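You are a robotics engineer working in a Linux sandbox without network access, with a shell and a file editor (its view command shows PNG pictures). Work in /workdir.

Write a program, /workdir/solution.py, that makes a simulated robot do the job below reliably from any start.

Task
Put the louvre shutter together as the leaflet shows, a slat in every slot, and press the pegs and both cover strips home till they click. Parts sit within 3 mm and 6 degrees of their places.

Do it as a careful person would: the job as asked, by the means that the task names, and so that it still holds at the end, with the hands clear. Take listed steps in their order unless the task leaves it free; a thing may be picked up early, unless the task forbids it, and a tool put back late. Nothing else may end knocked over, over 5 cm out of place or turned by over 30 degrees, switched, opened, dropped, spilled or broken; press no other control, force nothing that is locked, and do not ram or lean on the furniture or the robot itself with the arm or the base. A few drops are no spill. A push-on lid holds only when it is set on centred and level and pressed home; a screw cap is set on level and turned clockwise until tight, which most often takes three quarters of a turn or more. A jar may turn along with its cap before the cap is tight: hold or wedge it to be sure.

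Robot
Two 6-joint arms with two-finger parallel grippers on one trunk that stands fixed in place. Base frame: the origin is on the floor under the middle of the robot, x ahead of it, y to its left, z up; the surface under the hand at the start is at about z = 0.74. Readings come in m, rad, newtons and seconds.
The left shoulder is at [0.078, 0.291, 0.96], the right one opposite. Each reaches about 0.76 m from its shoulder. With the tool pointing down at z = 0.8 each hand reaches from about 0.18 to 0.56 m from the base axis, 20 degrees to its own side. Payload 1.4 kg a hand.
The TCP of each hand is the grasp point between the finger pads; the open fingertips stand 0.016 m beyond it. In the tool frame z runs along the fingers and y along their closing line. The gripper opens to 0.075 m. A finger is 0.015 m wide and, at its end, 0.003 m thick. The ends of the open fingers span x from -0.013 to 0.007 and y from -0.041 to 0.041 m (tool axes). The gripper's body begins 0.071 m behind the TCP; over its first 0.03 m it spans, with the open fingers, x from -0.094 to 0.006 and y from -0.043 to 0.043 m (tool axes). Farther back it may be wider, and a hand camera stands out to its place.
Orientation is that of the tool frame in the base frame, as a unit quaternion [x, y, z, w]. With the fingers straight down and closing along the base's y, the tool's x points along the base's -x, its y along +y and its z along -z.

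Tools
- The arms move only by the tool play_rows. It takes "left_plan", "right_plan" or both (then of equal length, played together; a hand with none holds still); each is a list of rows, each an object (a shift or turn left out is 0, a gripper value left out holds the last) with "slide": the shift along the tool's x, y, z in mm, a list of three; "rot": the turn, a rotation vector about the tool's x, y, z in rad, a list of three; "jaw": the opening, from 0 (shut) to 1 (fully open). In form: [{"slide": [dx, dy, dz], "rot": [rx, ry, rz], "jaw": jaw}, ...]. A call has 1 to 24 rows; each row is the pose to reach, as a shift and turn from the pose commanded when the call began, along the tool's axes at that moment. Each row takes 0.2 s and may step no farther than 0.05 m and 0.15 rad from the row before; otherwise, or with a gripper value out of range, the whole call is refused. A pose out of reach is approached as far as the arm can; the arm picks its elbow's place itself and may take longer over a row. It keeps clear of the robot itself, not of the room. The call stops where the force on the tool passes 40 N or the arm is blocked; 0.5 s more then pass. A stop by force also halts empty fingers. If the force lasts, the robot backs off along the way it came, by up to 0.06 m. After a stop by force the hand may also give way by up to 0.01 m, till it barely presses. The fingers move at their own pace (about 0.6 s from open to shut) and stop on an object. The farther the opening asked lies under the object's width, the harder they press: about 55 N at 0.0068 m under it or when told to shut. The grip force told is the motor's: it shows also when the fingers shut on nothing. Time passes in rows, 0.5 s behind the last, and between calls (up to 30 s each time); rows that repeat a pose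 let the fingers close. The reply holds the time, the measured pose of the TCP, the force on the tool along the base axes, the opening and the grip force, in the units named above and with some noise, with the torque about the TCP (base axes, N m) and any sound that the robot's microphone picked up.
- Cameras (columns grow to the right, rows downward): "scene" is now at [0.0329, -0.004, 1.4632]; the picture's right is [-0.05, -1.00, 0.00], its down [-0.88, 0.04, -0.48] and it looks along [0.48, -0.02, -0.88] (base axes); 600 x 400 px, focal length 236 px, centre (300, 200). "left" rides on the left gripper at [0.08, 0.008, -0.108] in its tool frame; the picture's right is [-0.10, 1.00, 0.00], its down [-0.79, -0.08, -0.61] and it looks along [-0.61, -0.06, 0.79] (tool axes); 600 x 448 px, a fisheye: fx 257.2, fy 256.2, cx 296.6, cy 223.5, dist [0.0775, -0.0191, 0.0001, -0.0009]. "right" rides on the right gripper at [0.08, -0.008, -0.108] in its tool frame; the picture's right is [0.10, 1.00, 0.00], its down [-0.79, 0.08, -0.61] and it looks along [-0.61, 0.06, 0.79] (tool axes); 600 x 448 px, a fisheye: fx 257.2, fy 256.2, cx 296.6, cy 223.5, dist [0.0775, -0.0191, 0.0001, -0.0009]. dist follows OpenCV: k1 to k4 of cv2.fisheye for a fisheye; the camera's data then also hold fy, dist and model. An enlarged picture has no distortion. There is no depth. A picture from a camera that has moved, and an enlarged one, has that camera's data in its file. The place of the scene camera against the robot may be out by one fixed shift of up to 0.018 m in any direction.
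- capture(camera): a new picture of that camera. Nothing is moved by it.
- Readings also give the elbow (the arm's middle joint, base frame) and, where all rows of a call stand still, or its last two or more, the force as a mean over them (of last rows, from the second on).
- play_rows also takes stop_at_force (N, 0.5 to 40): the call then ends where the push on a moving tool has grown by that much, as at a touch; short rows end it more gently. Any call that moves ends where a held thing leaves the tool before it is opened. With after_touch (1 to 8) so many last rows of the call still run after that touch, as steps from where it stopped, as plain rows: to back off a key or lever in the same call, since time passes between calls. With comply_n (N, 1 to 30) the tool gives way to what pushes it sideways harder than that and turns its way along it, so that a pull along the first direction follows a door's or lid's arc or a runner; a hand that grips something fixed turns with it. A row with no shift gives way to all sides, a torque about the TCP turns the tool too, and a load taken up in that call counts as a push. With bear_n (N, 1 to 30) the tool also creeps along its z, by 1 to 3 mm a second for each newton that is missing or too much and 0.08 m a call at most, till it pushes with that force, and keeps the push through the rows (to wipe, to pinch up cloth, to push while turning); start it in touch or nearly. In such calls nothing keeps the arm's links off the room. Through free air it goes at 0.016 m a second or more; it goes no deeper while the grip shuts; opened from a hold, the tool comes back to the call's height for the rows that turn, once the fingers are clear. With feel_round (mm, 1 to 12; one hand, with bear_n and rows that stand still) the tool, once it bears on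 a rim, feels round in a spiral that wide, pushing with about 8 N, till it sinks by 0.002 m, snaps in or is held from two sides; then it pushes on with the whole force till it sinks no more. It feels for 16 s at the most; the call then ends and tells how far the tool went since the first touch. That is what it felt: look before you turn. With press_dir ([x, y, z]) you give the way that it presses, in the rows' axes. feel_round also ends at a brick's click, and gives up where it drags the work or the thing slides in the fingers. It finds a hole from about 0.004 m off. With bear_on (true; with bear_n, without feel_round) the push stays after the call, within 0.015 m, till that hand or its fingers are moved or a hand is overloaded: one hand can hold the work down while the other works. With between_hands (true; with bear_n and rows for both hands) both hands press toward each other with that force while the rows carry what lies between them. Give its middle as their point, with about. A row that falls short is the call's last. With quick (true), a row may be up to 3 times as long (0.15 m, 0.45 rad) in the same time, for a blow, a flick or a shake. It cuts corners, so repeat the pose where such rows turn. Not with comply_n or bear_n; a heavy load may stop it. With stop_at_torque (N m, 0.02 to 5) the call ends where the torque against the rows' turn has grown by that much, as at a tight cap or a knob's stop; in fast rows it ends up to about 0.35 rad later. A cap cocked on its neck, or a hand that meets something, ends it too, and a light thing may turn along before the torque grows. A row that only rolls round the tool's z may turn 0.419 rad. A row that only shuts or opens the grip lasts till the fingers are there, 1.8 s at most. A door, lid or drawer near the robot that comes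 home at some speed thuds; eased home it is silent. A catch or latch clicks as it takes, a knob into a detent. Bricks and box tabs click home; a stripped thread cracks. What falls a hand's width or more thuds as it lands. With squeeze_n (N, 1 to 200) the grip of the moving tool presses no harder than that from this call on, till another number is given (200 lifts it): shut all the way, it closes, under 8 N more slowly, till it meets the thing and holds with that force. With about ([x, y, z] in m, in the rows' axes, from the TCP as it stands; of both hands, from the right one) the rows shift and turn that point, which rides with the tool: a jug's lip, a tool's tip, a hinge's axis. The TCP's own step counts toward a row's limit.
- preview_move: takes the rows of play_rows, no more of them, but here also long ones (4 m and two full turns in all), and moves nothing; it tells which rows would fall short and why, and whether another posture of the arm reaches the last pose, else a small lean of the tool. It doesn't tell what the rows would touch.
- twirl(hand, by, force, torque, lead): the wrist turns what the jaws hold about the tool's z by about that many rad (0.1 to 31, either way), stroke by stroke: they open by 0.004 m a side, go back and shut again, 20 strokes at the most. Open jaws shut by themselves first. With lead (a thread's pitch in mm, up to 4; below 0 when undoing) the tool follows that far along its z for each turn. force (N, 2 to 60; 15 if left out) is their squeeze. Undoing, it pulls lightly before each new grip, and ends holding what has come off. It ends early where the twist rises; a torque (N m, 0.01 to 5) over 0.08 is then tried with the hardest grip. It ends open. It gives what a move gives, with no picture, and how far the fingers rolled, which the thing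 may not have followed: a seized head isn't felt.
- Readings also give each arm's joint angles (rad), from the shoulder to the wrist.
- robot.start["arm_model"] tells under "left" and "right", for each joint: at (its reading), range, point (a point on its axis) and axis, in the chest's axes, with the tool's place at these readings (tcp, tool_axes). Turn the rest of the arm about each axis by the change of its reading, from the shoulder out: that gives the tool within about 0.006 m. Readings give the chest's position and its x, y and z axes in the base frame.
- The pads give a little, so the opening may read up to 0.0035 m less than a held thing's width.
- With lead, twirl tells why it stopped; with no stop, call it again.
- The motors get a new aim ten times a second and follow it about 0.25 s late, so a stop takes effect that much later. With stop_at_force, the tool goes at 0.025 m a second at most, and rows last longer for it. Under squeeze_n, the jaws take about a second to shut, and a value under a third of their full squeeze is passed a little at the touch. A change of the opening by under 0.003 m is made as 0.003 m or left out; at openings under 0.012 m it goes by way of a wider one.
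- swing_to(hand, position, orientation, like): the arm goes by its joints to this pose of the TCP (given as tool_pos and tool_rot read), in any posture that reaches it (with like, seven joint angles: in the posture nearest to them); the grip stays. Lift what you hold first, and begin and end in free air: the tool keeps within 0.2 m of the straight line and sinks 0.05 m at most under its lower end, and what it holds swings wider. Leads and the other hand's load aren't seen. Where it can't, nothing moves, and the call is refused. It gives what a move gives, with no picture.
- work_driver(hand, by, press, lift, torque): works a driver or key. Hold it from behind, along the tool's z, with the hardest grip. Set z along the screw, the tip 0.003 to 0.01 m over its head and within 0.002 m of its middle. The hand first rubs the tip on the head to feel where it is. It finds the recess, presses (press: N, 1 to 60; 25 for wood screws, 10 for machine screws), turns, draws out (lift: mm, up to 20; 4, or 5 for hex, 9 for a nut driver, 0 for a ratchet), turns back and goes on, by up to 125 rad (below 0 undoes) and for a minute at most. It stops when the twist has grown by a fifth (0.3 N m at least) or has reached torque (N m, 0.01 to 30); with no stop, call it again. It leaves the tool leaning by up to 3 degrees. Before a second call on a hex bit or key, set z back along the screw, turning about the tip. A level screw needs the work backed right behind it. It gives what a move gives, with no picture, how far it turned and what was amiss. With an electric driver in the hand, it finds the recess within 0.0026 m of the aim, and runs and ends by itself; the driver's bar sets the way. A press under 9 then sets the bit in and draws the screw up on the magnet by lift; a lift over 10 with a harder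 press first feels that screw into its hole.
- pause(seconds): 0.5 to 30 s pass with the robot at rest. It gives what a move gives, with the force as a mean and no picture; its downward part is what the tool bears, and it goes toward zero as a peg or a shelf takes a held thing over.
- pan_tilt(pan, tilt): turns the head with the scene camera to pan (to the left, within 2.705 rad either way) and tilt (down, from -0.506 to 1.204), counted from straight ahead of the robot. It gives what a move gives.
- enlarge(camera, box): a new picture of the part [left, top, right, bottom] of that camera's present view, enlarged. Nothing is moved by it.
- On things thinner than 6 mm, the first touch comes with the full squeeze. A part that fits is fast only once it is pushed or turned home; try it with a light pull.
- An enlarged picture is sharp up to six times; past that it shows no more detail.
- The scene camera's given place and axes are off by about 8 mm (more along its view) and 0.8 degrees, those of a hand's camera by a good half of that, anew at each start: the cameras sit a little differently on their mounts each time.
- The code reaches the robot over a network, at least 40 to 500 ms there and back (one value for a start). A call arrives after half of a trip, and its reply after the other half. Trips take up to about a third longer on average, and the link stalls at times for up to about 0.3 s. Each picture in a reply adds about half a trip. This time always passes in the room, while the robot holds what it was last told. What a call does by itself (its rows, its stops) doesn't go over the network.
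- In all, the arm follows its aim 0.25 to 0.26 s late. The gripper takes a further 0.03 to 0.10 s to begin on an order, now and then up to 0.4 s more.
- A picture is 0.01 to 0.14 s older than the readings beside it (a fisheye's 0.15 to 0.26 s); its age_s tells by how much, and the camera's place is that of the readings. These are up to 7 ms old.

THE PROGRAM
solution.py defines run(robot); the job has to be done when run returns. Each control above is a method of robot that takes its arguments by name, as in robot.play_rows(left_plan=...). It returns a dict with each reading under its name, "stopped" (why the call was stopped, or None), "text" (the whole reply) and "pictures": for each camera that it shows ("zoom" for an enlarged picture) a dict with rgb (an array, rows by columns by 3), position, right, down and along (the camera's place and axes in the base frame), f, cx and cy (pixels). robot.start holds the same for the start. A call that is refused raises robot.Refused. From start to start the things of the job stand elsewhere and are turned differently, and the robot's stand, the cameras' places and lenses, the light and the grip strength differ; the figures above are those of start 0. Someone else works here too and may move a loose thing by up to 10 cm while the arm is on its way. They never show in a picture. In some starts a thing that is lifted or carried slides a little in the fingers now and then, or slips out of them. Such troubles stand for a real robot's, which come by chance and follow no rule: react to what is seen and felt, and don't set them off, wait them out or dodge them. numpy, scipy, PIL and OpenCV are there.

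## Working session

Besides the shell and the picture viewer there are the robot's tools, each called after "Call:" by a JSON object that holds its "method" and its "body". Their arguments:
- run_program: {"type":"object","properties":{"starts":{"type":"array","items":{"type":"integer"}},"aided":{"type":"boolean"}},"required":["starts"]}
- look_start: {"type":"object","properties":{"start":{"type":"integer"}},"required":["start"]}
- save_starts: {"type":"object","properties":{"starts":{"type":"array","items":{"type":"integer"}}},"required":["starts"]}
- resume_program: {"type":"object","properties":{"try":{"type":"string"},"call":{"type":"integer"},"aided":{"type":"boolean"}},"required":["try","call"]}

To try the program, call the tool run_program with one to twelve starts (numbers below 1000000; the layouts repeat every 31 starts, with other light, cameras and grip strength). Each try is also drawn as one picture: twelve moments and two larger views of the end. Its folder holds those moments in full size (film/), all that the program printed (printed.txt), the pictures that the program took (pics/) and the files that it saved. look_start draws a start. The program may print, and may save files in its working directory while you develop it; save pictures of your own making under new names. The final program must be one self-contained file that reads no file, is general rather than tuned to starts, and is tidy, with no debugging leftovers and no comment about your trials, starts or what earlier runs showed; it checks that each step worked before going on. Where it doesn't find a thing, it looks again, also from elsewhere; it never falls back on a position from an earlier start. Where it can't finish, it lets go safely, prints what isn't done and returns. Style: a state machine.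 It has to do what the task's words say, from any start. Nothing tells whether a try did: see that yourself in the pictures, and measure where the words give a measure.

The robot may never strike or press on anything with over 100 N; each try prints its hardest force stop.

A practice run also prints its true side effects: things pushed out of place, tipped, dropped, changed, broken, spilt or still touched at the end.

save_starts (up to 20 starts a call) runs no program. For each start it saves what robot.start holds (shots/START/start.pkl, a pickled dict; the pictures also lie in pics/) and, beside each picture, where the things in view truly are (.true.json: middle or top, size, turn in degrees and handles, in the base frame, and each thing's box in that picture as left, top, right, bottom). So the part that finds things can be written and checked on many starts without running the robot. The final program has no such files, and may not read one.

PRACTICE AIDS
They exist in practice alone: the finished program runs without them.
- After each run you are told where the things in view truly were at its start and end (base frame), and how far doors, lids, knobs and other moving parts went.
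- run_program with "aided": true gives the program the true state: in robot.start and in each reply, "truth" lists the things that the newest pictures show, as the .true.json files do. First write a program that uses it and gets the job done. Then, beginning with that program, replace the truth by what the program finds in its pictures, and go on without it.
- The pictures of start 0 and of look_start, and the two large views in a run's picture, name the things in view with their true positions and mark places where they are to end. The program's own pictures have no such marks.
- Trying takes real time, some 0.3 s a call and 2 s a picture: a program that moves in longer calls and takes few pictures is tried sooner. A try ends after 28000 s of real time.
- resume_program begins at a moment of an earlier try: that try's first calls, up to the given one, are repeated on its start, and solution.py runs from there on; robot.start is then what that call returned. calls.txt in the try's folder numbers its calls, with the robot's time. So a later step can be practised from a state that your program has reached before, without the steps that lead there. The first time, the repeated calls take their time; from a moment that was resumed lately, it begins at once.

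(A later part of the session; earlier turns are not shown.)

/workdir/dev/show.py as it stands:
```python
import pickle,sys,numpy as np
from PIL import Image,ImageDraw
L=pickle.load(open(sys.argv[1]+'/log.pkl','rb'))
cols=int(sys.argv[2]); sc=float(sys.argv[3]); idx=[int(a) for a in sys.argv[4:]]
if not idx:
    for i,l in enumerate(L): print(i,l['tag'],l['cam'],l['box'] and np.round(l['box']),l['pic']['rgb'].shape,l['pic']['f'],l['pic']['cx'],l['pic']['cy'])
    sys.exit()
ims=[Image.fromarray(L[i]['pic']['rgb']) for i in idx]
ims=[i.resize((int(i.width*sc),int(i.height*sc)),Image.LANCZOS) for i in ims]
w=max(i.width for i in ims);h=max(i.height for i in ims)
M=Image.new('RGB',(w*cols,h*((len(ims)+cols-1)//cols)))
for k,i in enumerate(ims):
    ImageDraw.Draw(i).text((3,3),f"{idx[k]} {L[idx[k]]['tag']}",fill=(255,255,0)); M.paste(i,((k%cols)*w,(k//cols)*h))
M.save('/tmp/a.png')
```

Call:
{"method": "run_program", "body": {"starts": [0,1,2,3,4,5,6,7,8,9], "aided": true}}

```text
start 0: the program ran to its end; ended at 27 s after 21 calls; force stops 0; side effects: none; picture: runs/011_start0/film.png
truly, at the start (base frame, m): slotted stile middle [0.308, -0.033, 0.756], turned -86.0 degrees; slotted stile middle [0.387, -0.454, 0.756], turned 1.0 degrees; tenoned rail middle [0.458, -0.167, 0.756], turned -4.0 degrees; tenoned rail middle [0.508, -0.011, 0.756], turned 78.0 degrees; louvre slat middle [0.274, 0.231, 0.768], turned -5.0 degrees; louvre slat middle [0.307, 0.228, 0.768], turned -5.0 degrees; louvre slat middle [0.34, 0.225, 0.768], turned -5.0 degrees; louvre slat middle [0.373, 0.223, 0.768], turned -5.0 degrees; louvre slat middle [0.406, 0.22, 0.768], turned -5.0 degrees; louvre slat middle [0.439, 0.217, 0.768], turned -5.0 degrees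; louvre slat middle [0.472, 0.214, 0.768], turned -5.0 degrees; louvre slat middle [0.505, 0.211, 0.768], turned -5.0 degrees; louvre slat middle [0.537, 0.209, 0.768], turned -5.0 degrees; walnut peg middle [0.33, -0.258, 0.765], turned 100.0 degrees; walnut peg middle [0.335, -0.29, 0.765], turned 100.0 degrees; walnut peg middle [0.341, -0.321, 0.765], turned 100.0 degrees
truly, at the end (base frame, m): slotted stile middle [0.308, -0.033, 0.756], turned -86.0 degrees; slotted stile middle [0.387, -0.454, 0.756], turned 1.0 degrees; tenoned rail middle [0.458, -0.167, 0.756], turned -4.0 degrees; tenoned rail middle [0.508, -0.011, 0.756], turned 78.0 degrees; louvre slat middle [0.274, 0.231, 0.768], turned -5.0 degrees; louvre slat middle [0.307, 0.228, 0.768], turned -5.0 degrees; louvre slat middle [0.34, 0.225, 0.768], turned -5.0 degrees; louvre slat middle [0.373, 0.223, 0.768], turned -5.0 degrees; louvre slat middle [0.406, 0.22, 0.768], turned -5.0 degrees; louvre slat middle [0.439, 0.217, 0.768], turned -5.0 degrees; louvre slat middle [0.472, 0.214, 0.768], turned -5.0 degrees; louvre slat middle [0.505, 0.211, 0.768], turned -5.0 degrees; louvre slat middle [0.537, 0.209, 0.768], turned -5.0 degrees; walnut peg middle [0.33, -0.258, 0.765], turned 100.0 degrees; walnut peg middle [0.335, -0.29, 0.765], turned 100.0 degrees; walnut peg middle [0.341, -0.321, 0.765], turned 100.0 degrees

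start 1: the program ran to its end; ended at 32 s after 21 calls; force stops 0; side effects: none; picture: runs/011_start1/film.png
truly, at the start (base frame, m): slotted stile middle [0.651, -0.063, 0.756], turned 90.0 degrees; slotted stile middle [0.505, -0.446, 0.756], turned -3.0 degrees; tenoned rail middle [0.416, -0.052, 0.756], turned -130.0 degrees; tenoned rail middle [0.569, -0.309, 0.756], turned -61.0 degrees; louvre slat middle [0.318, 0.196, 0.768], turned -3.0 degrees; louvre slat middle [0.351, 0.194, 0.768], turned -3.0 degrees; louvre slat middle [0.384, 0.193, 0.768], turned -3.0 degrees; louvre slat middle [0.417, 0.191, 0.768], turned -3.0 degrees; louvre slat middle [0.45, 0.189, 0.768], turned -3.0 degrees; louvre slat middle [0.483, 0.188, 0.768], turned -3.0 degrees; louvre slat middle [0.516, 0.186, 0.768], turned -3.0 degrees; louvre slat middle [0.549, 0.184, 0.768], turned -3.0 degrees; louvre slat middle [0.581, 0.183, 0.768], turned -3.0 degrees; walnut peg middle [0.439, -0.293, 0.765], turned 56.0 degrees; walnut peg middle [0.421, -0.32, 0.765], turned 56.0 degrees; walnut peg middle [0.403, -0.347, 0.765], turned 56.0 degrees
truly, at the end (base frame, m): slotted stile middle [0.651, -0.063, 0.756], turned 90.0 degrees; slotted stile middle [0.505, -0.446, 0.756], turned -3.0 degrees; tenoned rail middle [0.416, -0.052, 0.756], turned -130.0 degrees; tenoned rail middle [0.569, -0.309, 0.756], turned -61.0 degrees; louvre slat middle [0.318, 0.196, 0.768], turned -3.0 degrees; louvre slat middle [0.351, 0.194, 0.768], turned -3.0 degrees; louvre slat middle [0.384, 0.193, 0.768], turned -3.0 degrees; louvre slat middle [0.417, 0.191, 0.768], turned -3.0 degrees; louvre slat middle [0.45, 0.189, 0.768], turned -3.0 degrees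; louvre slat middle [0.483, 0.188, 0.768], turned -3.0 degrees; louvre slat middle [0.516, 0.186, 0.768], turned -3.0 degrees; louvre slat middle [0.549, 0.184, 0.768], turned -3.0 degrees; louvre slat middle [0.581, 0.183, 0.768], turned -3.0 degrees; walnut peg middle [0.439, -0.293, 0.765], turned 56.0 degrees; walnut peg middle [0.421, -0.32, 0.765], turned 56.0 degrees; walnut peg middle [0.403, -0.347, 0.765], turned 56.0 degrees

start 2: the program ran to its end; ended at 26 s after 21 calls; force stops 0; side effects: none; picture: runs/011_start2/film.png
truly, at the start (base frame, m): slotted stile middle [0.571, -0.032, 0.756], turned 102.0 degrees; slotted stile middle [0.512, -0.289, 0.756], turned -179.0 degrees; tenoned rail middle [0.447, -0.05, 0.756], turned 13.0 degrees; tenoned rail middle [0.341, -0.09, 0.756], turned 1.0 degrees; louvre slat middle [0.343, 0.242, 0.768], turned 1.0 degrees; louvre slat middle [0.376, 0.243, 0.768], turned 1.0 degrees; louvre slat middle [0.409, 0.243, 0.768], turned 1.0 degrees; louvre slat middle [0.442, 0.244, 0.768], turned 1.0 degrees; louvre slat middle [0.475, 0.244, 0.768], turned 1.0 degrees; louvre slat middle [0.508, 0.245, 0.768], turned 1.0 degrees; louvre slat middle [0.541, 0.245, 0.768], turned 1.0 degrees; louvre slat middle [0.574, 0.246, 0.768], turned 1.0 degrees; louvre slat middle [0.607, 0.247, 0.768], turned 1.0 degrees; walnut peg middle [0.267, -0.175, 0.765], turned 99.0 degrees; walnut peg middle [0.272, -0.207, 0.765], turned 99.0 degrees; walnut peg middle [0.277, -0.238, 0.765], turned 99.0 degrees
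truly, at the end (base frame, m): slotted stile middle [0.571, -0.032, 0.756], turned 102.0 degrees; slotted stile middle [0.512, -0.289, 0.756], turned -179.0 degrees; tenoned rail middle [0.447, -0.05, 0.756], turned 13.0 degrees; tenoned rail middle [0.341, -0.09, 0.756], turned 1.0 degrees; louvre slat middle [0.343, 0.242, 0.768], turned 1.0 degrees; louvre slat middle [0.376, 0.243, 0.768], turned 1.0 degrees; louvre slat middle [0.409, 0.243, 0.768], turned 1.0 degrees; louvre slat middle [0.442, 0.244, 0.768], turned 1.0 degrees; louvre slat middle [0.475, 0.244, 0.768], turned 1.0 degrees; louvre slat middle [0.508, 0.245, 0.768], turned 1.0 degrees; louvre slat middle [0.541, 0.245, 0.768], turned 1.0 degrees; louvre slat middle [0.574, 0.246, 0.768], turned 1.0 degrees; louvre slat middle [0.607, 0.247, 0.768], turned 1.0 degrees; walnut peg middle [0.267, -0.175, 0.765], turned 99.0 degrees; walnut peg middle [0.272, -0.207, 0.765], turned 99.0 degrees; walnut peg middle [0.277, -0.238, 0.765], turned 99.0 degrees

start 3: the program ran to its end; ended at 27 s after 21 calls; force stops 0; side effects: none; picture: runs/011_start3/film.png
truly, at the start (base frame, m): slotted stile middle [0.481, 0.12, 0.756], turned 167.0 degrees; slotted stile middle [0.526, -0.371, 0.756], turned 3.0 degrees; tenoned rail middle [0.516, -0.039, 0.756], turned 162.0 degrees; tenoned rail middle [0.629, -0.093, 0.756], turned 12.0 degrees; louvre slat middle [0.376, 0.267, 0.768], turned 2.0 degrees; louvre slat middle [0.409, 0.268, 0.768], turned 2.0 degrees; louvre slat middle [0.442, 0.269, 0.768], turned 2.0 degrees; louvre slat middle [0.475, 0.27, 0.768], turned 2.0 degrees; louvre slat middle [0.508, 0.271, 0.768], turned 2.0 degrees; louvre slat middle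 [0.541, 0.272, 0.768], turned 2.0 degrees; louvre slat middle [0.574, 0.273, 0.768], turned 2.0 degrees; louvre slat middle [0.606, 0.274, 0.768], turned 2.0 degrees; louvre slat middle [0.639, 0.275, 0.768], turned 2.0 degrees; walnut peg middle [0.446, -0.188, 0.765], turned 121.0 degrees; walnut peg middle [0.463, -0.215, 0.765], turned 121.0 degrees; walnut peg middle [0.479, -0.243, 0.765], turned 121.0 degrees
truly, at the end (base frame, m): slotted stile middle [0.481, 0.12, 0.756], turned 167.0 degrees; slotted stile middle [0.526, -0.371, 0.756], turned 3.0 degrees; tenoned rail middle [0.516, -0.039, 0.756], turned 162.0 degrees; tenoned rail middle [0.629, -0.093, 0.756], turned 12.0 degrees; louvre slat middle [0.376, 0.267, 0.768], turned 2.0 degrees; louvre slat middle [0.409, 0.268, 0.768], turned 2.0 degrees; louvre slat middle [0.442, 0.269, 0.768], turned 2.0 degrees; louvre slat middle [0.475, 0.27, 0.768], turned 2.0 degrees; louvre slat middle [0.508, 0.271, 0.768], turned 2.0 degrees; louvre slat middle [0.541, 0.272, 0.768], turned 2.0 degrees; louvre slat middle [0.574, 0.273, 0.768], turned 2.0 degrees; louvre slat middle [0.606, 0.274, 0.768], turned 2.0 degrees; louvre slat middle [0.639, 0.275, 0.768], turned 2.0 degrees; walnut peg middle [0.446, -0.188, 0.765], turned 121.0 degrees; walnut peg middle [0.463, -0.215, 0.765], turned 121.0 degrees; walnut peg middle [0.479, -0.243, 0.765], turned 121.0 degrees

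start 4: the program ran to its end; ended at 35 s after 21 calls; force stops 0; side effects: none; picture: runs/011_start4/film.png
truly, at the start (base frame, m): slotted stile middle [0.515, 0.067, 0.756], turned -160.0 degrees; slotted stile middle [0.499, -0.082, 0.756], turned 4.0 degrees; tenoned rail middle [0.626, -0.228, 0.756], turned -89.0 degrees; tenoned rail middle [0.589, -0.3, 0.756], turned 91.0 degrees; louvre slat middle [0.367, 0.236, 0.768], turned 0.0 degrees; louvre slat middle [0.4, 0.236, 0.768], turned 0.0 degrees; louvre slat middle [0.433, 0.236, 0.768], turned 0.0 degrees; louvre slat middle [0.466, 0.236, 0.768], turned 0.0 degrees; louvre slat middle [0.499, 0.236, 0.768], turned 0.0 degrees; louvre slat middle [0.532, 0.236, 0.768], turned 0.0 degrees; louvre slat middle [0.565, 0.236, 0.768], turned 0.0 degrees; louvre slat middle [0.598, 0.235, 0.768], turned 0.0 degrees; louvre slat middle [0.631, 0.235, 0.768], turned 0.0 degrees; walnut peg middle [0.431, -0.224, 0.765], turned 71.0 degrees; walnut peg middle [0.42, -0.254, 0.765], turned 71.0 degrees; walnut peg middle [0.41, -0.284, 0.765], turned 71.0 degrees
truly, at the end (base frame, m): slotted stile middle [0.515, 0.067, 0.756], turned -160.0 degrees; slotted stile middle [0.499, -0.082, 0.756], turned 4.0 degrees; tenoned rail middle [0.626, -0.228, 0.756], turned -89.0 degrees; tenoned rail middle [0.589, -0.3, 0.756], turned 91.0 degrees; louvre slat middle [0.367, 0.236, 0.768], turned 0.0 degrees; louvre slat middle [0.4, 0.236, 0.768], turned 0.0 degrees; louvre slat middle [0.433, 0.236, 0.768], turned 0.0 degrees; louvre slat middle [0.466, 0.236, 0.768], turned 0.0 degrees; louvre slat middle [0.499, 0.236, 0.768], turned 0.0 degrees; louvre slat middle [0.532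, 0.236, 0.768], turned 0.0 degrees; louvre slat middle [0.565, 0.236, 0.768], turned 0.0 degrees; louvre slat middle [0.598, 0.235, 0.768], turned 0.0 degrees; louvre slat middle [0.631, 0.235, 0.768], turned 0.0 degrees; walnut peg middle [0.431, -0.224, 0.765], turned 71.0 degrees; walnut peg middle [0.42, -0.254, 0.765], turned 71.0 degrees; walnut peg middle [0.41, -0.284, 0.765], turned 71.0 degrees

start 5: the program ran to its end; ended at 26 s after 21 calls; force stops 0; side effects: none; picture: runs/011_start5/film.png
truly, at the start (base frame, m): slotted stile middle [0.531, -0.033, 0.756], turned -22.0 degrees; slotted stile middle [0.65, -0.345, 0.756], turned -8.0 degrees; tenoned rail middle [0.511, -0.191, 0.756], turned -82.0 degrees; tenoned rail middle [0.57, -0.258, 0.756], turned -91.0 degrees; louvre slat middle [0.382, 0.23, 0.768], turned 7.0 degrees; louvre slat middle [0.414, 0.234, 0.768], turned 7.0 degrees; louvre slat middle [0.447, 0.239, 0.768], turned 7.0 degrees; louvre slat middle [0.48, 0.243, 0.768], turned 7.0 degrees; louvre slat middle [0.513, 0.247, 0.768], turned 7.0 degrees; louvre slat middle [0.545, 0.252, 0.768], turned 7.0 degrees; louvre slat middle [0.578, 0.256, 0.768], turned 7.0 degrees; louvre slat middle [0.611, 0.26, 0.768], turned 7.0 degrees; louvre slat middle [0.643, 0.264, 0.768], turned 7.0 degrees; walnut peg middle [0.383, -0.208, 0.765], turned 86.0 degrees; walnut peg middle [0.38, -0.24, 0.765], turned 86.0 degrees; walnut peg middle [0.378, -0.272, 0.765], turned 86.0 degrees
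truly, at the end (base frame, m): slotted stile middle [0.531, -0.033, 0.756], turned -22.0 degrees; slotted stile middle [0.65, -0.345, 0.756], turned -8.0 degrees; tenoned rail middle [0.511, -0.191, 0.756], turned -82.0 degrees; tenoned rail middle [0.57, -0.258, 0.756], turned -91.0 degrees; louvre slat middle [0.382, 0.23, 0.768], turned 7.0 degrees; louvre slat middle [0.414, 0.234, 0.768], turned 7.0 degrees; louvre slat middle [0.447, 0.239, 0.768], turned 7.0 degrees; louvre slat middle [0.48, 0.243, 0.768], turned 7.0 degrees; louvre slat middle [0.513, 0.247, 0.768], turned 7.0 degrees; louvre slat middle [0.545, 0.252, 0.768], turned 7.0 degrees; louvre slat middle [0.578, 0.256, 0.768], turned 7.0 degrees; louvre slat middle [0.611, 0.26, 0.768], turned 7.0 degrees; louvre slat middle [0.643, 0.264, 0.768], turned 7.0 degrees; walnut peg middle [0.383, -0.208, 0.765], turned 86.0 degrees; walnut peg middle [0.38, -0.24, 0.765], turned 86.0 degrees; walnut peg middle [0.378, -0.272, 0.765], turned 86.0 degrees

start 6: the program ran to its end; ended at 28 s after 21 calls; force stops 0; side effects: none; picture: runs/011_start6/film.png
truly, at the start (base frame, m): slotted stile middle [0.527, -0.131, 0.756], turned -86.0 degrees; slotted stile middle [0.467, -0.409, 0.756], turned -11.0 degrees; tenoned rail middle [0.426, -0.183, 0.756], turned -19.0 degrees; tenoned rail middle [0.435, -0.322, 0.756], turned -89.0 degrees; louvre slat middle [0.255, 0.192, 0.768], turned 2.0 degrees; louvre slat middle [0.288, 0.194, 0.768], turned 2.0 degrees; louvre slat middle [0.321, 0.195, 0.768], turned 2.0 degrees; louvre slat middle [0.354, 0.196, 0.768], turned 2.0 degrees; louvre slat middle [0.387, 0.198, 0.768], turned 2.0 degrees; louvre slat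 middle [0.42, 0.199, 0.768], turned 2.0 degrees; louvre slat middle [0.453, 0.201, 0.768], turned 2.0 degrees; louvre slat middle [0.486, 0.202, 0.768], turned 2.0 degrees; louvre slat middle [0.519, 0.203, 0.768], turned 2.0 degrees; walnut peg middle [0.248, -0.192, 0.765], turned 96.0 degrees; walnut peg middle [0.251, -0.224, 0.765], turned 96.0 degrees; walnut peg middle [0.255, -0.256, 0.765], turned 96.0 degrees
truly, at the end (base frame, m): slotted stile middle [0.527, -0.131, 0.756], turned -86.0 degrees; slotted stile middle [0.467, -0.409, 0.756], turned -11.0 degrees; tenoned rail middle [0.426, -0.183, 0.756], turned -19.0 degrees; tenoned rail middle [0.435, -0.322, 0.756], turned -89.0 degrees; louvre slat middle [0.255, 0.192, 0.768], turned 2.0 degrees; louvre slat middle [0.288, 0.194, 0.768], turned 2.0 degrees; louvre slat middle [0.321, 0.195, 0.768], turned 2.0 degrees; louvre slat middle [0.354, 0.196, 0.768], turned 2.0 degrees; louvre slat middle [0.387, 0.198, 0.768], turned 2.0 degrees; louvre slat middle [0.42, 0.199, 0.768], turned 2.0 degrees; louvre slat middle [0.453, 0.201, 0.768], turned 2.0 degrees; louvre slat middle [0.486, 0.202, 0.768], turned 2.0 degrees; louvre slat middle [0.519, 0.203, 0.768], turned 2.0 degrees; walnut peg middle [0.248, -0.192, 0.765], turned 96.0 degrees; walnut peg middle [0.251, -0.224, 0.765], turned 96.0 degrees; walnut peg middle [0.255, -0.256, 0.765], turned 96.0 degrees

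start 7: the program ran to its end; ended at 26 s after 21 calls; force stops 0; side effects: none; picture: runs/011_start7/film.png
truly, at the start (base frame, m): slotted stile middle [0.315, -0.089, 0.756], turned 91.0 degrees; slotted stile middle [0.566, -0.471, 0.756], turned 4.0 degrees; tenoned rail middle [0.459, -0.273, 0.756], turned -177.0 degrees; tenoned rail middle [0.577, -0.13, 0.756], turned 18.0 degrees; louvre slat middle [0.34, 0.153, 0.768], turned 4.0 degrees; louvre slat middle [0.373, 0.156, 0.768], turned 4.0 degrees; louvre slat middle [0.406, 0.158, 0.768], turned 4.0 degrees; louvre slat middle [0.439, 0.16, 0.768], turned 4.0 degrees; louvre slat middle [0.472, 0.163, 0.768], turned 4.0 degrees; louvre slat middle [0.505, 0.165, 0.768], turned 4.0 degrees; louvre slat middle [0.538, 0.168, 0.768], turned 4.0 degrees; louvre slat middle [0.571, 0.17, 0.768], turned 4.0 degrees; louvre slat middle [0.603, 0.173, 0.768], turned 4.0 degrees; walnut peg middle [0.349, -0.317, 0.765], turned 79.0 degrees; walnut peg middle [0.343, -0.348, 0.765], turned 79.0 degrees; walnut peg middle [0.337, -0.38, 0.765], turned 79.0 degrees
truly, at the end (base frame, m): slotted stile middle [0.315, -0.089, 0.756], turned 91.0 degrees; slotted stile middle [0.566, -0.471, 0.756], turned 4.0 degrees; tenoned rail middle [0.459, -0.273, 0.756], turned -177.0 degrees; tenoned rail middle [0.577, -0.13, 0.756], turned 18.0 degrees; louvre slat middle [0.34, 0.153, 0.768], turned 4.0 degrees; louvre slat middle [0.373, 0.156, 0.768], turned 4.0 degrees; louvre slat middle [0.406, 0.158, 0.768], turned 4.0 degrees; louvre slat middle [0.439, 0.16, 0.768], turned 4.0 degrees; louvre slat middle [0.472, 0.163, 0.768], turned 4.0 degrees; louvre slat middle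 [0.505, 0.165, 0.768], turned 4.0 degrees; louvre slat middle [0.538, 0.168, 0.768], turned 4.0 degrees; louvre slat middle [0.571, 0.17, 0.768], turned 4.0 degrees; louvre slat middle [0.603, 0.173, 0.768], turned 4.0 degrees; walnut peg middle [0.349, -0.317, 0.765], turned 79.0 degrees; walnut peg middle [0.343, -0.348, 0.765], turned 79.0 degrees; walnut peg middle [0.337, -0.38, 0.765], turned 79.0 degrees

start 8: the program ran to its end; ended at 30 s after 21 calls; force stops 0; side effects: none; picture: runs/011_start8/film.png
truly, at the start (base frame, m): slotted stile middle [0.567, -0.046, 0.756], turned -98.0 degrees; slotted stile middle [0.47, -0.457, 0.756], turned -2.0 degrees; tenoned rail middle [0.405, -0.145, 0.756], turned -147.0 degrees; tenoned rail middle [0.564, -0.324, 0.756], turned 64.0 degrees; louvre slat middle [0.303, 0.205, 0.768], turned 0.0 degrees; louvre slat middle [0.336, 0.205, 0.768], turned 0.0 degrees; louvre slat middle [0.369, 0.205, 0.768], turned 0.0 degrees; louvre slat middle [0.402, 0.206, 0.768], turned 0.0 degrees; louvre slat middle [0.435, 0.206, 0.768], turned 0.0 degrees; louvre slat middle [0.468, 0.206, 0.768], turned 0.0 degrees; louvre slat middle [0.501, 0.206, 0.768], turned 0.0 degrees; louvre slat middle [0.534, 0.206, 0.768], turned 0.0 degrees; louvre slat middle [0.567, 0.207, 0.768], turned 0.0 degrees; walnut peg middle [0.268, -0.279, 0.765], turned 111.0 degrees; walnut peg middle [0.279, -0.309, 0.765], turned 111.0 degrees; walnut peg middle [0.291, -0.339, 0.765], turned 111.0 degrees
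truly, at the end (base frame, m): slotted stile middle [0.567, -0.046, 0.756], turned -98.0 degrees; slotted stile middle [0.47, -0.457, 0.756], turned -2.0 degrees; tenoned rail middle [0.405, -0.145, 0.756], turned -147.0 degrees; tenoned rail middle [0.564, -0.324, 0.756], turned 64.0 degrees; louvre slat middle [0.303, 0.205, 0.768], turned 0.0 degrees; louvre slat middle [0.336, 0.205, 0.768], turned 0.0 degrees; louvre slat middle [0.369, 0.205, 0.768], turned 0.0 degrees; louvre slat middle [0.402, 0.206, 0.768], turned 0.0 degrees; louvre slat middle [0.435, 0.206, 0.768], turned 0.0 degrees; louvre slat middle [0.468, 0.206, 0.768], turned 0.0 degrees; louvre slat middle [0.501, 0.206, 0.768], turned 0.0 degrees; louvre slat middle [0.534, 0.206, 0.768], turned 0.0 degrees; louvre slat middle [0.567, 0.207, 0.768], turned 0.0 degrees; walnut peg middle [0.268, -0.279, 0.765], turned 111.0 degrees; walnut peg middle [0.279, -0.309, 0.765], turned 111.0 degrees; walnut peg middle [0.291, -0.339, 0.765], turned 111.0 degrees

start 9: the program ran to its end; ended at 34 s after 21 calls; force stops 0; side effects: none; picture: runs/011_start9/film.png
truly, at the start (base frame, m): slotted stile middle [0.628, -0.046, 0.756], turned 95.0 degrees; slotted stile middle [0.637, -0.311, 0.756], turned -162.0 degrees; tenoned rail middle [0.566, -0.442, 0.756], turned 86.0 degrees; tenoned rail middle [0.474, -0.017, 0.756], turned 83.0 degrees; louvre slat middle [0.388, 0.216, 0.768], turned 3.0 degrees; louvre slat middle [0.421, 0.218, 0.768], turned 3.0 degrees; louvre slat middle [0.454, 0.22, 0.768], turned 3.0 degrees; louvre slat middle [0.487, 0.222, 0.768], turned 3.0 degrees; louvre slat middle [0.52, 0.224, 0.768], turned 3.0 degrees; louvre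 slat middle [0.553, 0.226, 0.768], turned 3.0 degrees; louvre slat middle [0.586, 0.228, 0.768], turned 3.0 degrees; louvre slat middle [0.619, 0.23, 0.768], turned 3.0 degrees; louvre slat middle [0.652, 0.232, 0.768], turned 3.0 degrees; walnut peg middle [0.409, -0.294, 0.765], turned 103.0 degrees; walnut peg middle [0.416, -0.325, 0.765], turned 103.0 degrees; walnut peg middle [0.424, -0.356, 0.765], turned 103.0 degrees
truly, at the end (base frame, m): slotted stile middle [0.628, -0.046, 0.756], turned 95.0 degrees; slotted stile middle [0.637, -0.311, 0.756], turned -162.0 degrees; tenoned rail middle [0.566, -0.442, 0.756], turned 86.0 degrees; tenoned rail middle [0.474, -0.017, 0.756], turned 83.0 degrees; louvre slat middle [0.388, 0.216, 0.768], turned 3.0 degrees; louvre slat middle [0.421, 0.218, 0.768], turned 3.0 degrees; louvre slat middle [0.454, 0.22, 0.768], turned 3.0 degrees; louvre slat middle [0.487, 0.222, 0.768], turned 3.0 degrees; louvre slat middle [0.52, 0.224, 0.768], turned 3.0 degrees; louvre slat middle [0.553, 0.226, 0.768], turned 3.0 degrees; louvre slat middle [0.586, 0.228, 0.768], turned 3.0 degrees; louvre slat middle [0.619, 0.23, 0.768], turned 3.0 degrees; louvre slat middle [0.652, 0.232, 0.768], turned 3.0 degrees; walnut peg middle [0.409, -0.294, 0.765], turned 103.0 degrees; walnut peg middle [0.416, -0.325, 0.765], turned 103.0 degrees; walnut peg middle [0.424, -0.356, 0.765], turned 103.0 degrees
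```

Call:
{"method": "run_program", "body": {"starts": [10,11,12,13,14,15,16,17,18,19], "aided": true}}

```text
start 10: the program ran to its end; ended at 27 s after 21 calls; force stops 0; side effects: none; picture: runs/012_start10/film.png
truly, at the start (base frame, m): slotted stile middle [0.519, 0.062, 0.756], turned 18.0 degrees; slotted stile middle [0.523, -0.372, 0.756], turned 12.0 degrees; tenoned rail middle [0.443, -0.088, 0.756], turned -81.0 degrees; tenoned rail middle [0.644, -0.118, 0.756], turned -151.0 degrees; louvre slat middle [0.442, 0.279, 0.768], turned -2.0 degrees; louvre slat middle [0.475, 0.278, 0.768], turned -2.0 degrees; louvre slat middle [0.508, 0.278, 0.768], turned -2.0 degrees; louvre slat middle [0.541, 0.277, 0.768], turned -2.0 degrees; louvre slat middle [0.574, 0.276, 0.768], turned -2.0 degrees; louvre slat middle [0.607, 0.275, 0.768], turned -2.0 degrees; louvre slat middle [0.64, 0.274, 0.768], turned -2.0 degrees; louvre slat middle [0.673, 0.273, 0.768], turned -2.0 degrees; louvre slat middle [0.706, 0.272, 0.768], turned -2.0 degrees; walnut peg middle [0.445, -0.188, 0.765], turned 78.0 degrees; walnut peg middle [0.438, -0.22, 0.765], turned 78.0 degrees; walnut peg middle [0.432, -0.251, 0.765], turned 78.0 degrees
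truly, at the end (base frame, m): slotted stile middle [0.519, 0.062, 0.756], turned 18.0 degrees; slotted stile middle [0.523, -0.372, 0.756], turned 12.0 degrees; tenoned rail middle [0.443, -0.088, 0.756], turned -81.0 degrees; tenoned rail middle [0.644, -0.118, 0.756], turned -151.0 degrees; louvre slat middle [0.442, 0.279, 0.768], turned -2.0 degrees; louvre slat middle [0.475, 0.278, 0.768], turned -2.0 degrees; louvre slat middle [0.508, 0.278, 0.768], turned -2.0 degrees; louvre slat middle [0.541, 0.277, 0.768], turned -2.0 degrees; louvre slat middle [0.574, 0.276, 0.768], turned -2.0 degrees; louvre slat middle [0.607, 0.275, 0.768], turned -2.0 degrees; louvre slat middle [0.64, 0.274, 0.768], turned -2.0 degrees; louvre slat middle [0.673, 0.273, 0.768], turned -2.0 degrees; louvre slat middle [0.706, 0.272, 0.768], turned -2.0 degrees; walnut peg middle [0.445, -0.188, 0.765], turned 78.0 degrees; walnut peg middle [0.438, -0.22, 0.765], turned 78.0 degrees; walnut peg middle [0.432, -0.251, 0.765], turned 78.0 degrees

start 11: the program ran to its end; ended at 34 s after 21 calls; force stops 0; side effects: none; picture: runs/012_start11/film.png
truly, at the start (base frame, m): slotted stile middle [0.598, -0.072, 0.756], turned -84.0 degrees; slotted stile middle [0.493, -0.388, 0.756], turned -1.0 degrees; tenoned rail middle [0.458, -0.053, 0.756], turned -137.0 degrees; tenoned rail middle [0.514, -0.45, 0.756], turned 85.0 degrees; louvre slat middle [0.347, 0.194, 0.768], turned 6.0 degrees; louvre slat middle [0.38, 0.197, 0.768], turned 6.0 degrees; louvre slat middle [0.413, 0.2, 0.768], turned 6.0 degrees; louvre slat middle [0.445, 0.203, 0.768], turned 6.0 degrees; louvre slat middle [0.478, 0.206, 0.768], turned 6.0 degrees; louvre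 slat middle [0.511, 0.21, 0.768], turned 6.0 degrees; louvre slat middle [0.544, 0.213, 0.768], turned 6.0 degrees; louvre slat middle [0.577, 0.216, 0.768], turned 6.0 degrees; louvre slat middle [0.61, 0.219, 0.768], turned 6.0 degrees; walnut peg middle [0.307, -0.189, 0.765], turned 92.0 degrees; walnut peg middle [0.309, -0.221, 0.765], turned 92.0 degrees; walnut peg middle [0.31, -0.253, 0.765], turned 92.0 degrees
truly, at the end (base frame, m): slotted stile middle [0.598, -0.072, 0.756], turned -84.0 degrees; slotted stile middle [0.493, -0.388, 0.756], turned -1.0 degrees; tenoned rail middle [0.458, -0.053, 0.756], turned -137.0 degrees; tenoned rail middle [0.514, -0.45, 0.756], turned 85.0 degrees; louvre slat middle [0.347, 0.194, 0.768], turned 6.0 degrees; louvre slat middle [0.38, 0.197, 0.768], turned 6.0 degrees; louvre slat middle [0.413, 0.2, 0.768], turned 6.0 degrees; louvre slat middle [0.445, 0.203, 0.768], turned 6.0 degrees; louvre slat middle [0.478, 0.206, 0.768], turned 6.0 degrees; louvre slat middle [0.511, 0.21, 0.768], turned 6.0 degrees; louvre slat middle [0.544, 0.213, 0.768], turned 6.0 degrees; louvre slat middle [0.577, 0.216, 0.768], turned 6.0 degrees; louvre slat middle [0.61, 0.219, 0.768], turned 6.0 degrees; walnut peg middle [0.307, -0.189, 0.765], turned 92.0 degrees; walnut peg middle [0.309, -0.221, 0.765], turned 92.0 degrees; walnut peg middle [0.31, -0.253, 0.765], turned 92.0 degrees

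start 12: the program ran to its end; ended at 27 s after 21 calls; force stops 0; side effects: none; picture: runs/012_start12/film.png
truly, at the start (base frame, m): slotted stile middle [0.696, -0.009, 0.756], turned -89.0 degrees; slotted stile middle [0.663, -0.354, 0.756], turned -5.0 degrees; tenoned rail middle [0.48, -0.051, 0.756], turned 130.0 degrees; tenoned rail middle [0.569, -0.2, 0.756], turned 123.0 degrees; louvre slat middle [0.359, 0.207, 0.768], turned 4.0 degrees; louvre slat middle [0.392, 0.209, 0.768], turned 4.0 degrees; louvre slat middle [0.425, 0.211, 0.768], turned 4.0 degrees; louvre slat middle [0.458, 0.214, 0.768], turned 4.0 degrees; louvre slat middle [0.491, 0.216, 0.768], turned 4.0 degrees; louvre slat middle [0.524, 0.218, 0.768], turned 4.0 degrees; louvre slat middle [0.557, 0.221, 0.768], turned 4.0 degrees; louvre slat middle [0.59, 0.223, 0.768], turned 4.0 degrees; louvre slat middle [0.623, 0.225, 0.768], turned 4.0 degrees; walnut peg middle [0.391, -0.184, 0.765], turned 98.0 degrees; walnut peg middle [0.395, -0.216, 0.765], turned 98.0 degrees; walnut peg middle [0.4, -0.247, 0.765], turned 98.0 degrees
truly, at the end (base frame, m): slotted stile middle [0.696, -0.009, 0.756], turned -89.0 degrees; slotted stile middle [0.663, -0.354, 0.756], turned -5.0 degrees; tenoned rail middle [0.48, -0.051, 0.756], turned 130.0 degrees; tenoned rail middle [0.569, -0.2, 0.756], turned 123.0 degrees; louvre slat middle [0.359, 0.207, 0.768], turned 4.0 degrees; louvre slat middle [0.392, 0.209, 0.768], turned 4.0 degrees; louvre slat middle [0.425, 0.211, 0.768], turned 4.0 degrees; louvre slat middle [0.458, 0.214, 0.768], turned 4.0 degrees; louvre slat middle [0.491, 0.216, 0.768], turned 4.0 degrees; louvre slat middle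 [0.524, 0.218, 0.768], turned 4.0 degrees; louvre slat middle [0.557, 0.221, 0.768], turned 4.0 degrees; louvre slat middle [0.59, 0.223, 0.768], turned 4.0 degrees; louvre slat middle [0.623, 0.225, 0.768], turned 4.0 degrees; walnut peg middle [0.391, -0.184, 0.765], turned 98.0 degrees; walnut peg middle [0.395, -0.216, 0.765], turned 98.0 degrees; walnut peg middle [0.4, -0.247, 0.765], turned 98.0 degrees

start 13: the program ran to its end; ended at 27 s after 21 calls; force stops 0; side effects: none; picture: runs/012_start13/film.png
truly, at the start (base frame, m): slotted stile middle [0.554, -0.085, 0.756], turned -92.0 degrees; slotted stile middle [0.55, -0.471, 0.756], turned 166.0 degrees; tenoned rail middle [0.646, -0.086, 0.756], turned -180.0 degrees; tenoned rail middle [0.424, -0.079, 0.756], turned 172.0 degrees; louvre slat middle [0.382, 0.178, 0.768], turned -6.0 degrees; louvre slat middle [0.415, 0.175, 0.768], turned -6.0 degrees; louvre slat middle [0.448, 0.171, 0.768], turned -6.0 degrees; louvre slat middle [0.481, 0.168, 0.768], turned -6.0 degrees; louvre slat middle [0.513, 0.165, 0.768], turned -6.0 degrees; louvre slat middle [0.546, 0.162, 0.768], turned -6.0 degrees; louvre slat middle [0.579, 0.158, 0.768], turned -6.0 degrees; louvre slat middle [0.612, 0.155, 0.768], turned -6.0 degrees; louvre slat middle [0.645, 0.152, 0.768], turned -6.0 degrees; walnut peg middle [0.327, -0.193, 0.765], turned 106.0 degrees; walnut peg middle [0.336, -0.223, 0.765], turned 106.0 degrees; walnut peg middle [0.345, -0.254, 0.765], turned 106.0 degrees
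truly, at the end (base frame, m): slotted stile middle [0.554, -0.085, 0.756], turned -92.0 degrees; slotted stile middle [0.55, -0.471, 0.756], turned 166.0 degrees; tenoned rail middle [0.646, -0.086, 0.756], turned -180.0 degrees; tenoned rail middle [0.424, -0.079, 0.756], turned 172.0 degrees; louvre slat middle [0.382, 0.178, 0.768], turned -6.0 degrees; louvre slat middle [0.415, 0.175, 0.768], turned -6.0 degrees; louvre slat middle [0.448, 0.171, 0.768], turned -6.0 degrees; louvre slat middle [0.481, 0.168, 0.768], turned -6.0 degrees; louvre slat middle [0.513, 0.165, 0.768], turned -6.0 degrees; louvre slat middle [0.546, 0.162, 0.768], turned -6.0 degrees; louvre slat middle [0.579, 0.158, 0.768], turned -6.0 degrees; louvre slat middle [0.612, 0.155, 0.768], turned -6.0 degrees; louvre slat middle [0.645, 0.152, 0.768], turned -6.0 degrees; walnut peg middle [0.327, -0.193, 0.765], turned 106.0 degrees; walnut peg middle [0.336, -0.223, 0.765], turned 106.0 degrees; walnut peg middle [0.345, -0.254, 0.765], turned 106.0 degrees

start 14: the program ran to its end; ended at 28 s after 21 calls; force stops 0; side effects: none; picture: runs/012_start14/film.png
truly, at the start (base frame, m): slotted stile middle [0.631, -0.093, 0.756], turned -95.0 degrees; slotted stile middle [0.686, -0.451, 0.756], turned 154.0 degrees; tenoned rail middle [0.4, -0.056, 0.756], turned -180.0 degrees; tenoned rail middle [0.509, -0.025, 0.756], turned 163.0 degrees; louvre slat middle [0.386, 0.17, 0.768], turned -3.0 degrees; louvre slat middle [0.419, 0.169, 0.768], turned -3.0 degrees; louvre slat middle [0.452, 0.167, 0.768], turned -3.0 degrees; louvre slat middle [0.485, 0.165, 0.768], turned -3.0 degrees; louvre slat middle [0.517, 0.163, 0.768], turned -3.0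 degrees; louvre slat middle [0.55, 0.162, 0.768], turned -3.0 degrees; louvre slat middle [0.583, 0.16, 0.768], turned -3.0 degrees; louvre slat middle [0.616, 0.158, 0.768], turned -3.0 degrees; louvre slat middle [0.649, 0.156, 0.768], turned -3.0 degrees; walnut peg middle [0.408, -0.2, 0.765], turned 69.0 degrees; walnut peg middle [0.396, -0.23, 0.765], turned 69.0 degrees; walnut peg middle [0.385, -0.26, 0.765], turned 69.0 degrees
truly, at the end (base frame, m): slotted stile middle [0.631, -0.093, 0.756], turned -95.0 degrees; slotted stile middle [0.686, -0.451, 0.756], turned 154.0 degrees; tenoned rail middle [0.4, -0.056, 0.756], turned -180.0 degrees; tenoned rail middle [0.509, -0.025, 0.756], turned 163.0 degrees; louvre slat middle [0.386, 0.17, 0.768], turned -3.0 degrees; louvre slat middle [0.419, 0.169, 0.768], turned -3.0 degrees; louvre slat middle [0.452, 0.167, 0.768], turned -3.0 degrees; louvre slat middle [0.485, 0.165, 0.768], turned -3.0 degrees; louvre slat middle [0.517, 0.163, 0.768], turned -3.0 degrees; louvre slat middle [0.55, 0.162, 0.768], turned -3.0 degrees; louvre slat middle [0.583, 0.16, 0.768], turned -3.0 degrees; louvre slat middle [0.616, 0.158, 0.768], turned -3.0 degrees; louvre slat middle [0.649, 0.156, 0.768], turned -3.0 degrees; walnut peg middle [0.408, -0.2, 0.765], turned 69.0 degrees; walnut peg middle [0.396, -0.23, 0.765], turned 69.0 degrees; walnut peg middle [0.385, -0.26, 0.765], turned 69.0 degrees

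start 15: the program ran to its end; ended at 25 s after 21 calls; force stops 0; side effects: none; picture: runs/012_start15/film.png
truly, at the start (base frame, m): slotted stile middle [0.627, -0.072, 0.756], turned -85.0 degrees; slotted stile middle [0.558, -0.405, 0.756], turned -8.0 degrees; tenoned rail middle [0.468, -0.058, 0.756], turned -95.0 degrees; tenoned rail middle [0.514, -0.209, 0.756], turned -147.0 degrees; louvre slat middle [0.426, 0.191, 0.768], turned 9.0 degrees; louvre slat middle [0.458, 0.197, 0.768], turned 9.0 degrees; louvre slat middle [0.491, 0.202, 0.768], turned 9.0 degrees; louvre slat middle [0.523, 0.207, 0.768], turned 9.0 degrees; louvre slat middle [0.556, 0.212, 0.768], turned 9.0 degrees; louvre slat middle [0.588, 0.218, 0.768], turned 9.0 degrees; louvre slat middle [0.621, 0.223, 0.768], turned 9.0 degrees; louvre slat middle [0.653, 0.228, 0.768], turned 9.0 degrees; louvre slat middle [0.686, 0.234, 0.768], turned 9.0 degrees; walnut peg middle [0.379, -0.197, 0.765], turned 99.0 degrees; walnut peg middle [0.384, -0.228, 0.765], turned 99.0 degrees; walnut peg middle [0.389, -0.26, 0.765], turned 99.0 degrees
truly, at the end (base frame, m): slotted stile middle [0.627, -0.072, 0.756], turned -85.0 degrees; slotted stile middle [0.558, -0.405, 0.756], turned -8.0 degrees; tenoned rail middle [0.468, -0.058, 0.756], turned -95.0 degrees; tenoned rail middle [0.514, -0.209, 0.756], turned -147.0 degrees; louvre slat middle [0.426, 0.191, 0.768], turned 9.0 degrees; louvre slat middle [0.458, 0.197, 0.768], turned 9.0 degrees; louvre slat middle [0.491, 0.202, 0.768], turned 9.0 degrees; louvre slat middle [0.523, 0.207, 0.768], turned 9.0 degrees; louvre slat middle [0.556, 0.212, 0.768], turned 9.0 degrees; louvre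 slat middle [0.588, 0.218, 0.768], turned 9.0 degrees; louvre slat middle [0.621, 0.223, 0.768], turned 9.0 degrees; louvre slat middle [0.653, 0.228, 0.768], turned 9.0 degrees; louvre slat middle [0.686, 0.234, 0.768], turned 9.0 degrees; walnut peg middle [0.379, -0.197, 0.765], turned 99.0 degrees; walnut peg middle [0.384, -0.228, 0.765], turned 99.0 degrees; walnut peg middle [0.389, -0.26, 0.765], turned 99.0 degrees

start 16: the program ran to its end; ended at 29 s after 21 calls; force stops 0; side effects: none; picture: runs/012_start16/film.png
truly, at the start (base frame, m): slotted stile middle [0.646, -0.199, 0.756], turned -88.0 degrees; slotted stile middle [0.514, -0.484, 0.756], turned 0.0 degrees; tenoned rail middle [0.411, -0.194, 0.756], turned 11.0 degrees; tenoned rail middle [0.496, -0.08, 0.756], turned 6.0 degrees; louvre slat middle [0.413, 0.152, 0.768], turned -3.0 degrees; louvre slat middle [0.446, 0.151, 0.768], turned -3.0 degrees; louvre slat middle [0.479, 0.149, 0.768], turned -3.0 degrees; louvre slat middle [0.512, 0.148, 0.768], turned -3.0 degrees; louvre slat middle [0.545, 0.147, 0.768], turned -3.0 degrees; louvre slat middle [0.578, 0.145, 0.768], turned -3.0 degrees; louvre slat middle [0.611, 0.144, 0.768], turned -3.0 degrees; louvre slat middle [0.644, 0.142, 0.768], turned -3.0 degrees; louvre slat middle [0.677, 0.141, 0.768], turned -3.0 degrees; walnut peg middle [0.419, -0.342, 0.765], turned 123.0 degrees; walnut peg middle [0.437, -0.368, 0.765], turned 123.0 degrees; walnut peg middle [0.454, -0.395, 0.765], turned 123.0 degrees
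truly, at the end (base frame, m): slotted stile middle [0.646, -0.199, 0.756], turned -88.0 degrees; slotted stile middle [0.514, -0.484, 0.756], turned 0.0 degrees; tenoned rail middle [0.411, -0.194, 0.756], turned 11.0 degrees; tenoned rail middle [0.496, -0.08, 0.756], turned 6.0 degrees; louvre slat middle [0.413, 0.152, 0.768], turned -3.0 degrees; louvre slat middle [0.446, 0.151, 0.768], turned -3.0 degrees; louvre slat middle [0.479, 0.149, 0.768], turned -3.0 degrees; louvre slat middle [0.512, 0.148, 0.768], turned -3.0 degrees; louvre slat middle [0.545, 0.147, 0.768], turned -3.0 degrees; louvre slat middle [0.578, 0.145, 0.768], turned -3.0 degrees; louvre slat middle [0.611, 0.144, 0.768], turned -3.0 degrees; louvre slat middle [0.644, 0.142, 0.768], turned -3.0 degrees; louvre slat middle [0.677, 0.141, 0.768], turned -3.0 degrees; walnut peg middle [0.419, -0.342, 0.765], turned 123.0 degrees; walnut peg middle [0.437, -0.368, 0.765], turned 123.0 degrees; walnut peg middle [0.454, -0.395, 0.765], turned 123.0 degrees

start 17: the program ran to its end; ended at 32 s after 21 calls; force stops 0; side effects: none; picture: runs/012_start17/film.png
truly, at the start (base frame, m): slotted stile middle [0.396, 0.029, 0.756], turned -180.0 degrees; slotted stile middle [0.491, -0.429, 0.756], turned -12.0 degrees; tenoned rail middle [0.443, -0.083, 0.756], turned 79.0 degrees; tenoned rail middle [0.387, -0.257, 0.756], turned 144.0 degrees; louvre slat middle [0.26, 0.185, 0.768], turned -7.0 degrees; louvre slat middle [0.293, 0.181, 0.768], turned -7.0 degrees; louvre slat middle [0.326, 0.177, 0.768], turned -7.0 degrees; louvre slat middle [0.359, 0.173, 0.768], turned -7.0 degrees; louvre slat middle [0.392, 0.17, 0.768], turned -7.0 degrees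; louvre slat middle [0.424, 0.166, 0.768], turned -7.0 degrees; louvre slat middle [0.457, 0.162, 0.768], turned -7.0 degrees; louvre slat middle [0.49, 0.158, 0.768], turned -7.0 degrees; louvre slat middle [0.523, 0.154, 0.768], turned -7.0 degrees; walnut peg middle [0.252, -0.249, 0.765], turned 93.0 degrees; walnut peg middle [0.254, -0.281, 0.765], turned 93.0 degrees; walnut peg middle [0.256, -0.313, 0.765], turned 93.0 degrees
truly, at the end (base frame, m): slotted stile middle [0.396, 0.029, 0.756], turned -180.0 degrees; slotted stile middle [0.491, -0.429, 0.756], turned -12.0 degrees; tenoned rail middle [0.443, -0.083, 0.756], turned 79.0 degrees; tenoned rail middle [0.387, -0.257, 0.756], turned 144.0 degrees; louvre slat middle [0.26, 0.185, 0.768], turned -7.0 degrees; louvre slat middle [0.293, 0.181, 0.768], turned -7.0 degrees; louvre slat middle [0.326, 0.177, 0.768], turned -7.0 degrees; louvre slat middle [0.359, 0.173, 0.768], turned -7.0 degrees; louvre slat middle [0.392, 0.17, 0.768], turned -7.0 degrees; louvre slat middle [0.424, 0.166, 0.768], turned -7.0 degrees; louvre slat middle [0.457, 0.162, 0.768], turned -7.0 degrees; louvre slat middle [0.49, 0.158, 0.768], turned -7.0 degrees; louvre slat middle [0.523, 0.154, 0.768], turned -7.0 degrees; walnut peg middle [0.252, -0.249, 0.765], turned 93.0 degrees; walnut peg middle [0.254, -0.281, 0.765], turned 93.0 degrees; walnut peg middle [0.256, -0.313, 0.765], turned 93.0 degrees

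start 18: the program ran to its end; ended at 33 s after 21 calls; force stops 0; side effects: none; picture: runs/012_start18/film.png
truly, at the start (base frame, m): slotted stile middle [0.529, -0.046, 0.756], turned -20.0 degrees; slotted stile middle [0.501, -0.352, 0.756], turned 0.0 degrees; tenoned rail middle [0.446, 0.083, 0.756], turned 88.0 degrees; tenoned rail middle [0.695, -0.236, 0.756], turned -99.0 degrees; louvre slat middle [0.409, 0.192, 0.768], turned 14.0 degrees; louvre slat middle [0.441, 0.2, 0.768], turned 14.0 degrees; louvre slat middle [0.473, 0.208, 0.768], turned 14.0 degrees; louvre slat middle [0.505, 0.216, 0.768], turned 14.0 degrees; louvre slat middle [0.537, 0.224, 0.768], turned 14.0 degrees; louvre slat middle [0.569, 0.233, 0.768], turned 14.0 degrees; louvre slat middle [0.601, 0.241, 0.768], turned 14.0 degrees; louvre slat middle [0.633, 0.249, 0.768], turned 14.0 degrees; louvre slat middle [0.665, 0.257, 0.768], turned 14.0 degrees; walnut peg middle [0.447, -0.161, 0.765], turned 95.0 degrees; walnut peg middle [0.449, -0.193, 0.765], turned 95.0 degrees; walnut peg middle [0.452, -0.225, 0.765], turned 95.0 degrees
truly, at the end (base frame, m): slotted stile middle [0.529, -0.046, 0.756], turned -20.0 degrees; slotted stile middle [0.501, -0.352, 0.756], turned 0.0 degrees; tenoned rail middle [0.446, 0.083, 0.756], turned 88.0 degrees; tenoned rail middle [0.695, -0.236, 0.756], turned -99.0 degrees; louvre slat middle [0.409, 0.192, 0.768], turned 14.0 degrees; louvre slat middle [0.441, 0.2, 0.768], turned 14.0 degrees; louvre slat middle [0.473, 0.208, 0.768], turned 14.0 degrees; louvre slat middle [0.505, 0.216, 0.768], turned 14.0 degrees; louvre slat middle [0.537, 0.224, 0.768], turned 14.0 degrees; louvre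 slat middle [0.569, 0.233, 0.768], turned 14.0 degrees; louvre slat middle [0.601, 0.241, 0.768], turned 14.0 degrees; louvre slat middle [0.633, 0.249, 0.768], turned 14.0 degrees; louvre slat middle [0.665, 0.257, 0.768], turned 14.0 degrees; walnut peg middle [0.447, -0.161, 0.765], turned 95.0 degrees; walnut peg middle [0.449, -0.193, 0.765], turned 95.0 degrees; walnut peg middle [0.452, -0.225, 0.765], turned 95.0 degrees

start 19: the program ran to its end; ended at 27 s after 21 calls; force stops 0; side effects: none; picture: runs/012_start19/film.png
truly, at the start (base frame, m): slotted stile middle [0.344, -0.036, 0.756], turned -61.0 degrees; slotted stile middle [0.502, -0.377, 0.756], turned 12.0 degrees; tenoned rail middle [0.538, 0.024, 0.756], turned 38.0 degrees; tenoned rail middle [0.452, -0.257, 0.756], turned -64.0 degrees; louvre slat middle [0.317, 0.2, 0.768], turned 4.0 degrees; louvre slat middle [0.35, 0.202, 0.768], turned 4.0 degrees; louvre slat middle [0.383, 0.205, 0.768], turned 4.0 degrees; louvre slat middle [0.416, 0.207, 0.768], turned 4.0 degrees; louvre slat middle [0.448, 0.21, 0.768], turned 4.0 degrees; louvre slat middle [0.481, 0.212, 0.768], turned 4.0 degrees; louvre slat middle [0.514, 0.215, 0.768], turned 4.0 degrees; louvre slat middle [0.547, 0.217, 0.768], turned 4.0 degrees; louvre slat middle [0.58, 0.22, 0.768], turned 4.0 degrees; walnut peg middle [0.267, -0.264, 0.765], turned 108.0 degrees; walnut peg middle [0.277, -0.294, 0.765], turned 108.0 degrees; walnut peg middle [0.287, -0.325, 0.765], turned 108.0 degrees
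truly, at the end (base frame, m): slotted stile middle [0.344, -0.036, 0.756], turned -61.0 degrees; slotted stile middle [0.502, -0.377, 0.756], turned 12.0 degrees; tenoned rail middle [0.538, 0.024, 0.756], turned 38.0 degrees; tenoned rail middle [0.452, -0.257, 0.756], turned -64.0 degrees; louvre slat middle [0.317, 0.2, 0.768], turned 4.0 degrees; louvre slat middle [0.35, 0.202, 0.768], turned 4.0 degrees; louvre slat middle [0.383, 0.205, 0.768], turned 4.0 degrees; louvre slat middle [0.416, 0.207, 0.768], turned 4.0 degrees; louvre slat middle [0.448, 0.21, 0.768], turned 4.0 degrees; louvre slat middle [0.481, 0.212, 0.768], turned 4.0 degrees; louvre slat middle [0.514, 0.215, 0.768], turned 4.0 degrees; louvre slat middle [0.547, 0.217, 0.768], turned 4.0 degrees; louvre slat middle [0.58, 0.22, 0.768], turned 4.0 degrees; walnut peg middle [0.267, -0.264, 0.765], turned 108.0 degrees; walnut peg middle [0.277, -0.294, 0.765], turned 108.0 degrees; walnut peg middle [0.287, -0.325, 0.765], turned 108.0 degrees
```

```bash
cd /workdir; python3 dev/show.py runs/011_start1 1 1; python3 dev/show.py runs/011_start1 3 1 0 1 2 3 4 5 6 9 10
```

```text
0 scene scene None (400, 600, 3) 281.9 300.0 200.0Traceback (most recent call last):
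  File "/workdir/dev/show.py", line 6, in <module>
    for i,l in enumerate(L): print(i,l['tag'],l['cam'],l['box'] and np.round(l['box']),l['pic']['rgb'].shape,l['pic']['f'],l['pic']['cx'],l['pic']['cy'])
                                                       ^^^^^^^^^^^^^^^^^^^^^^^^^^^^^^^
ValueError: The truth value of an array with more than one element is ambiguous. Use a.any() or a.all()
```

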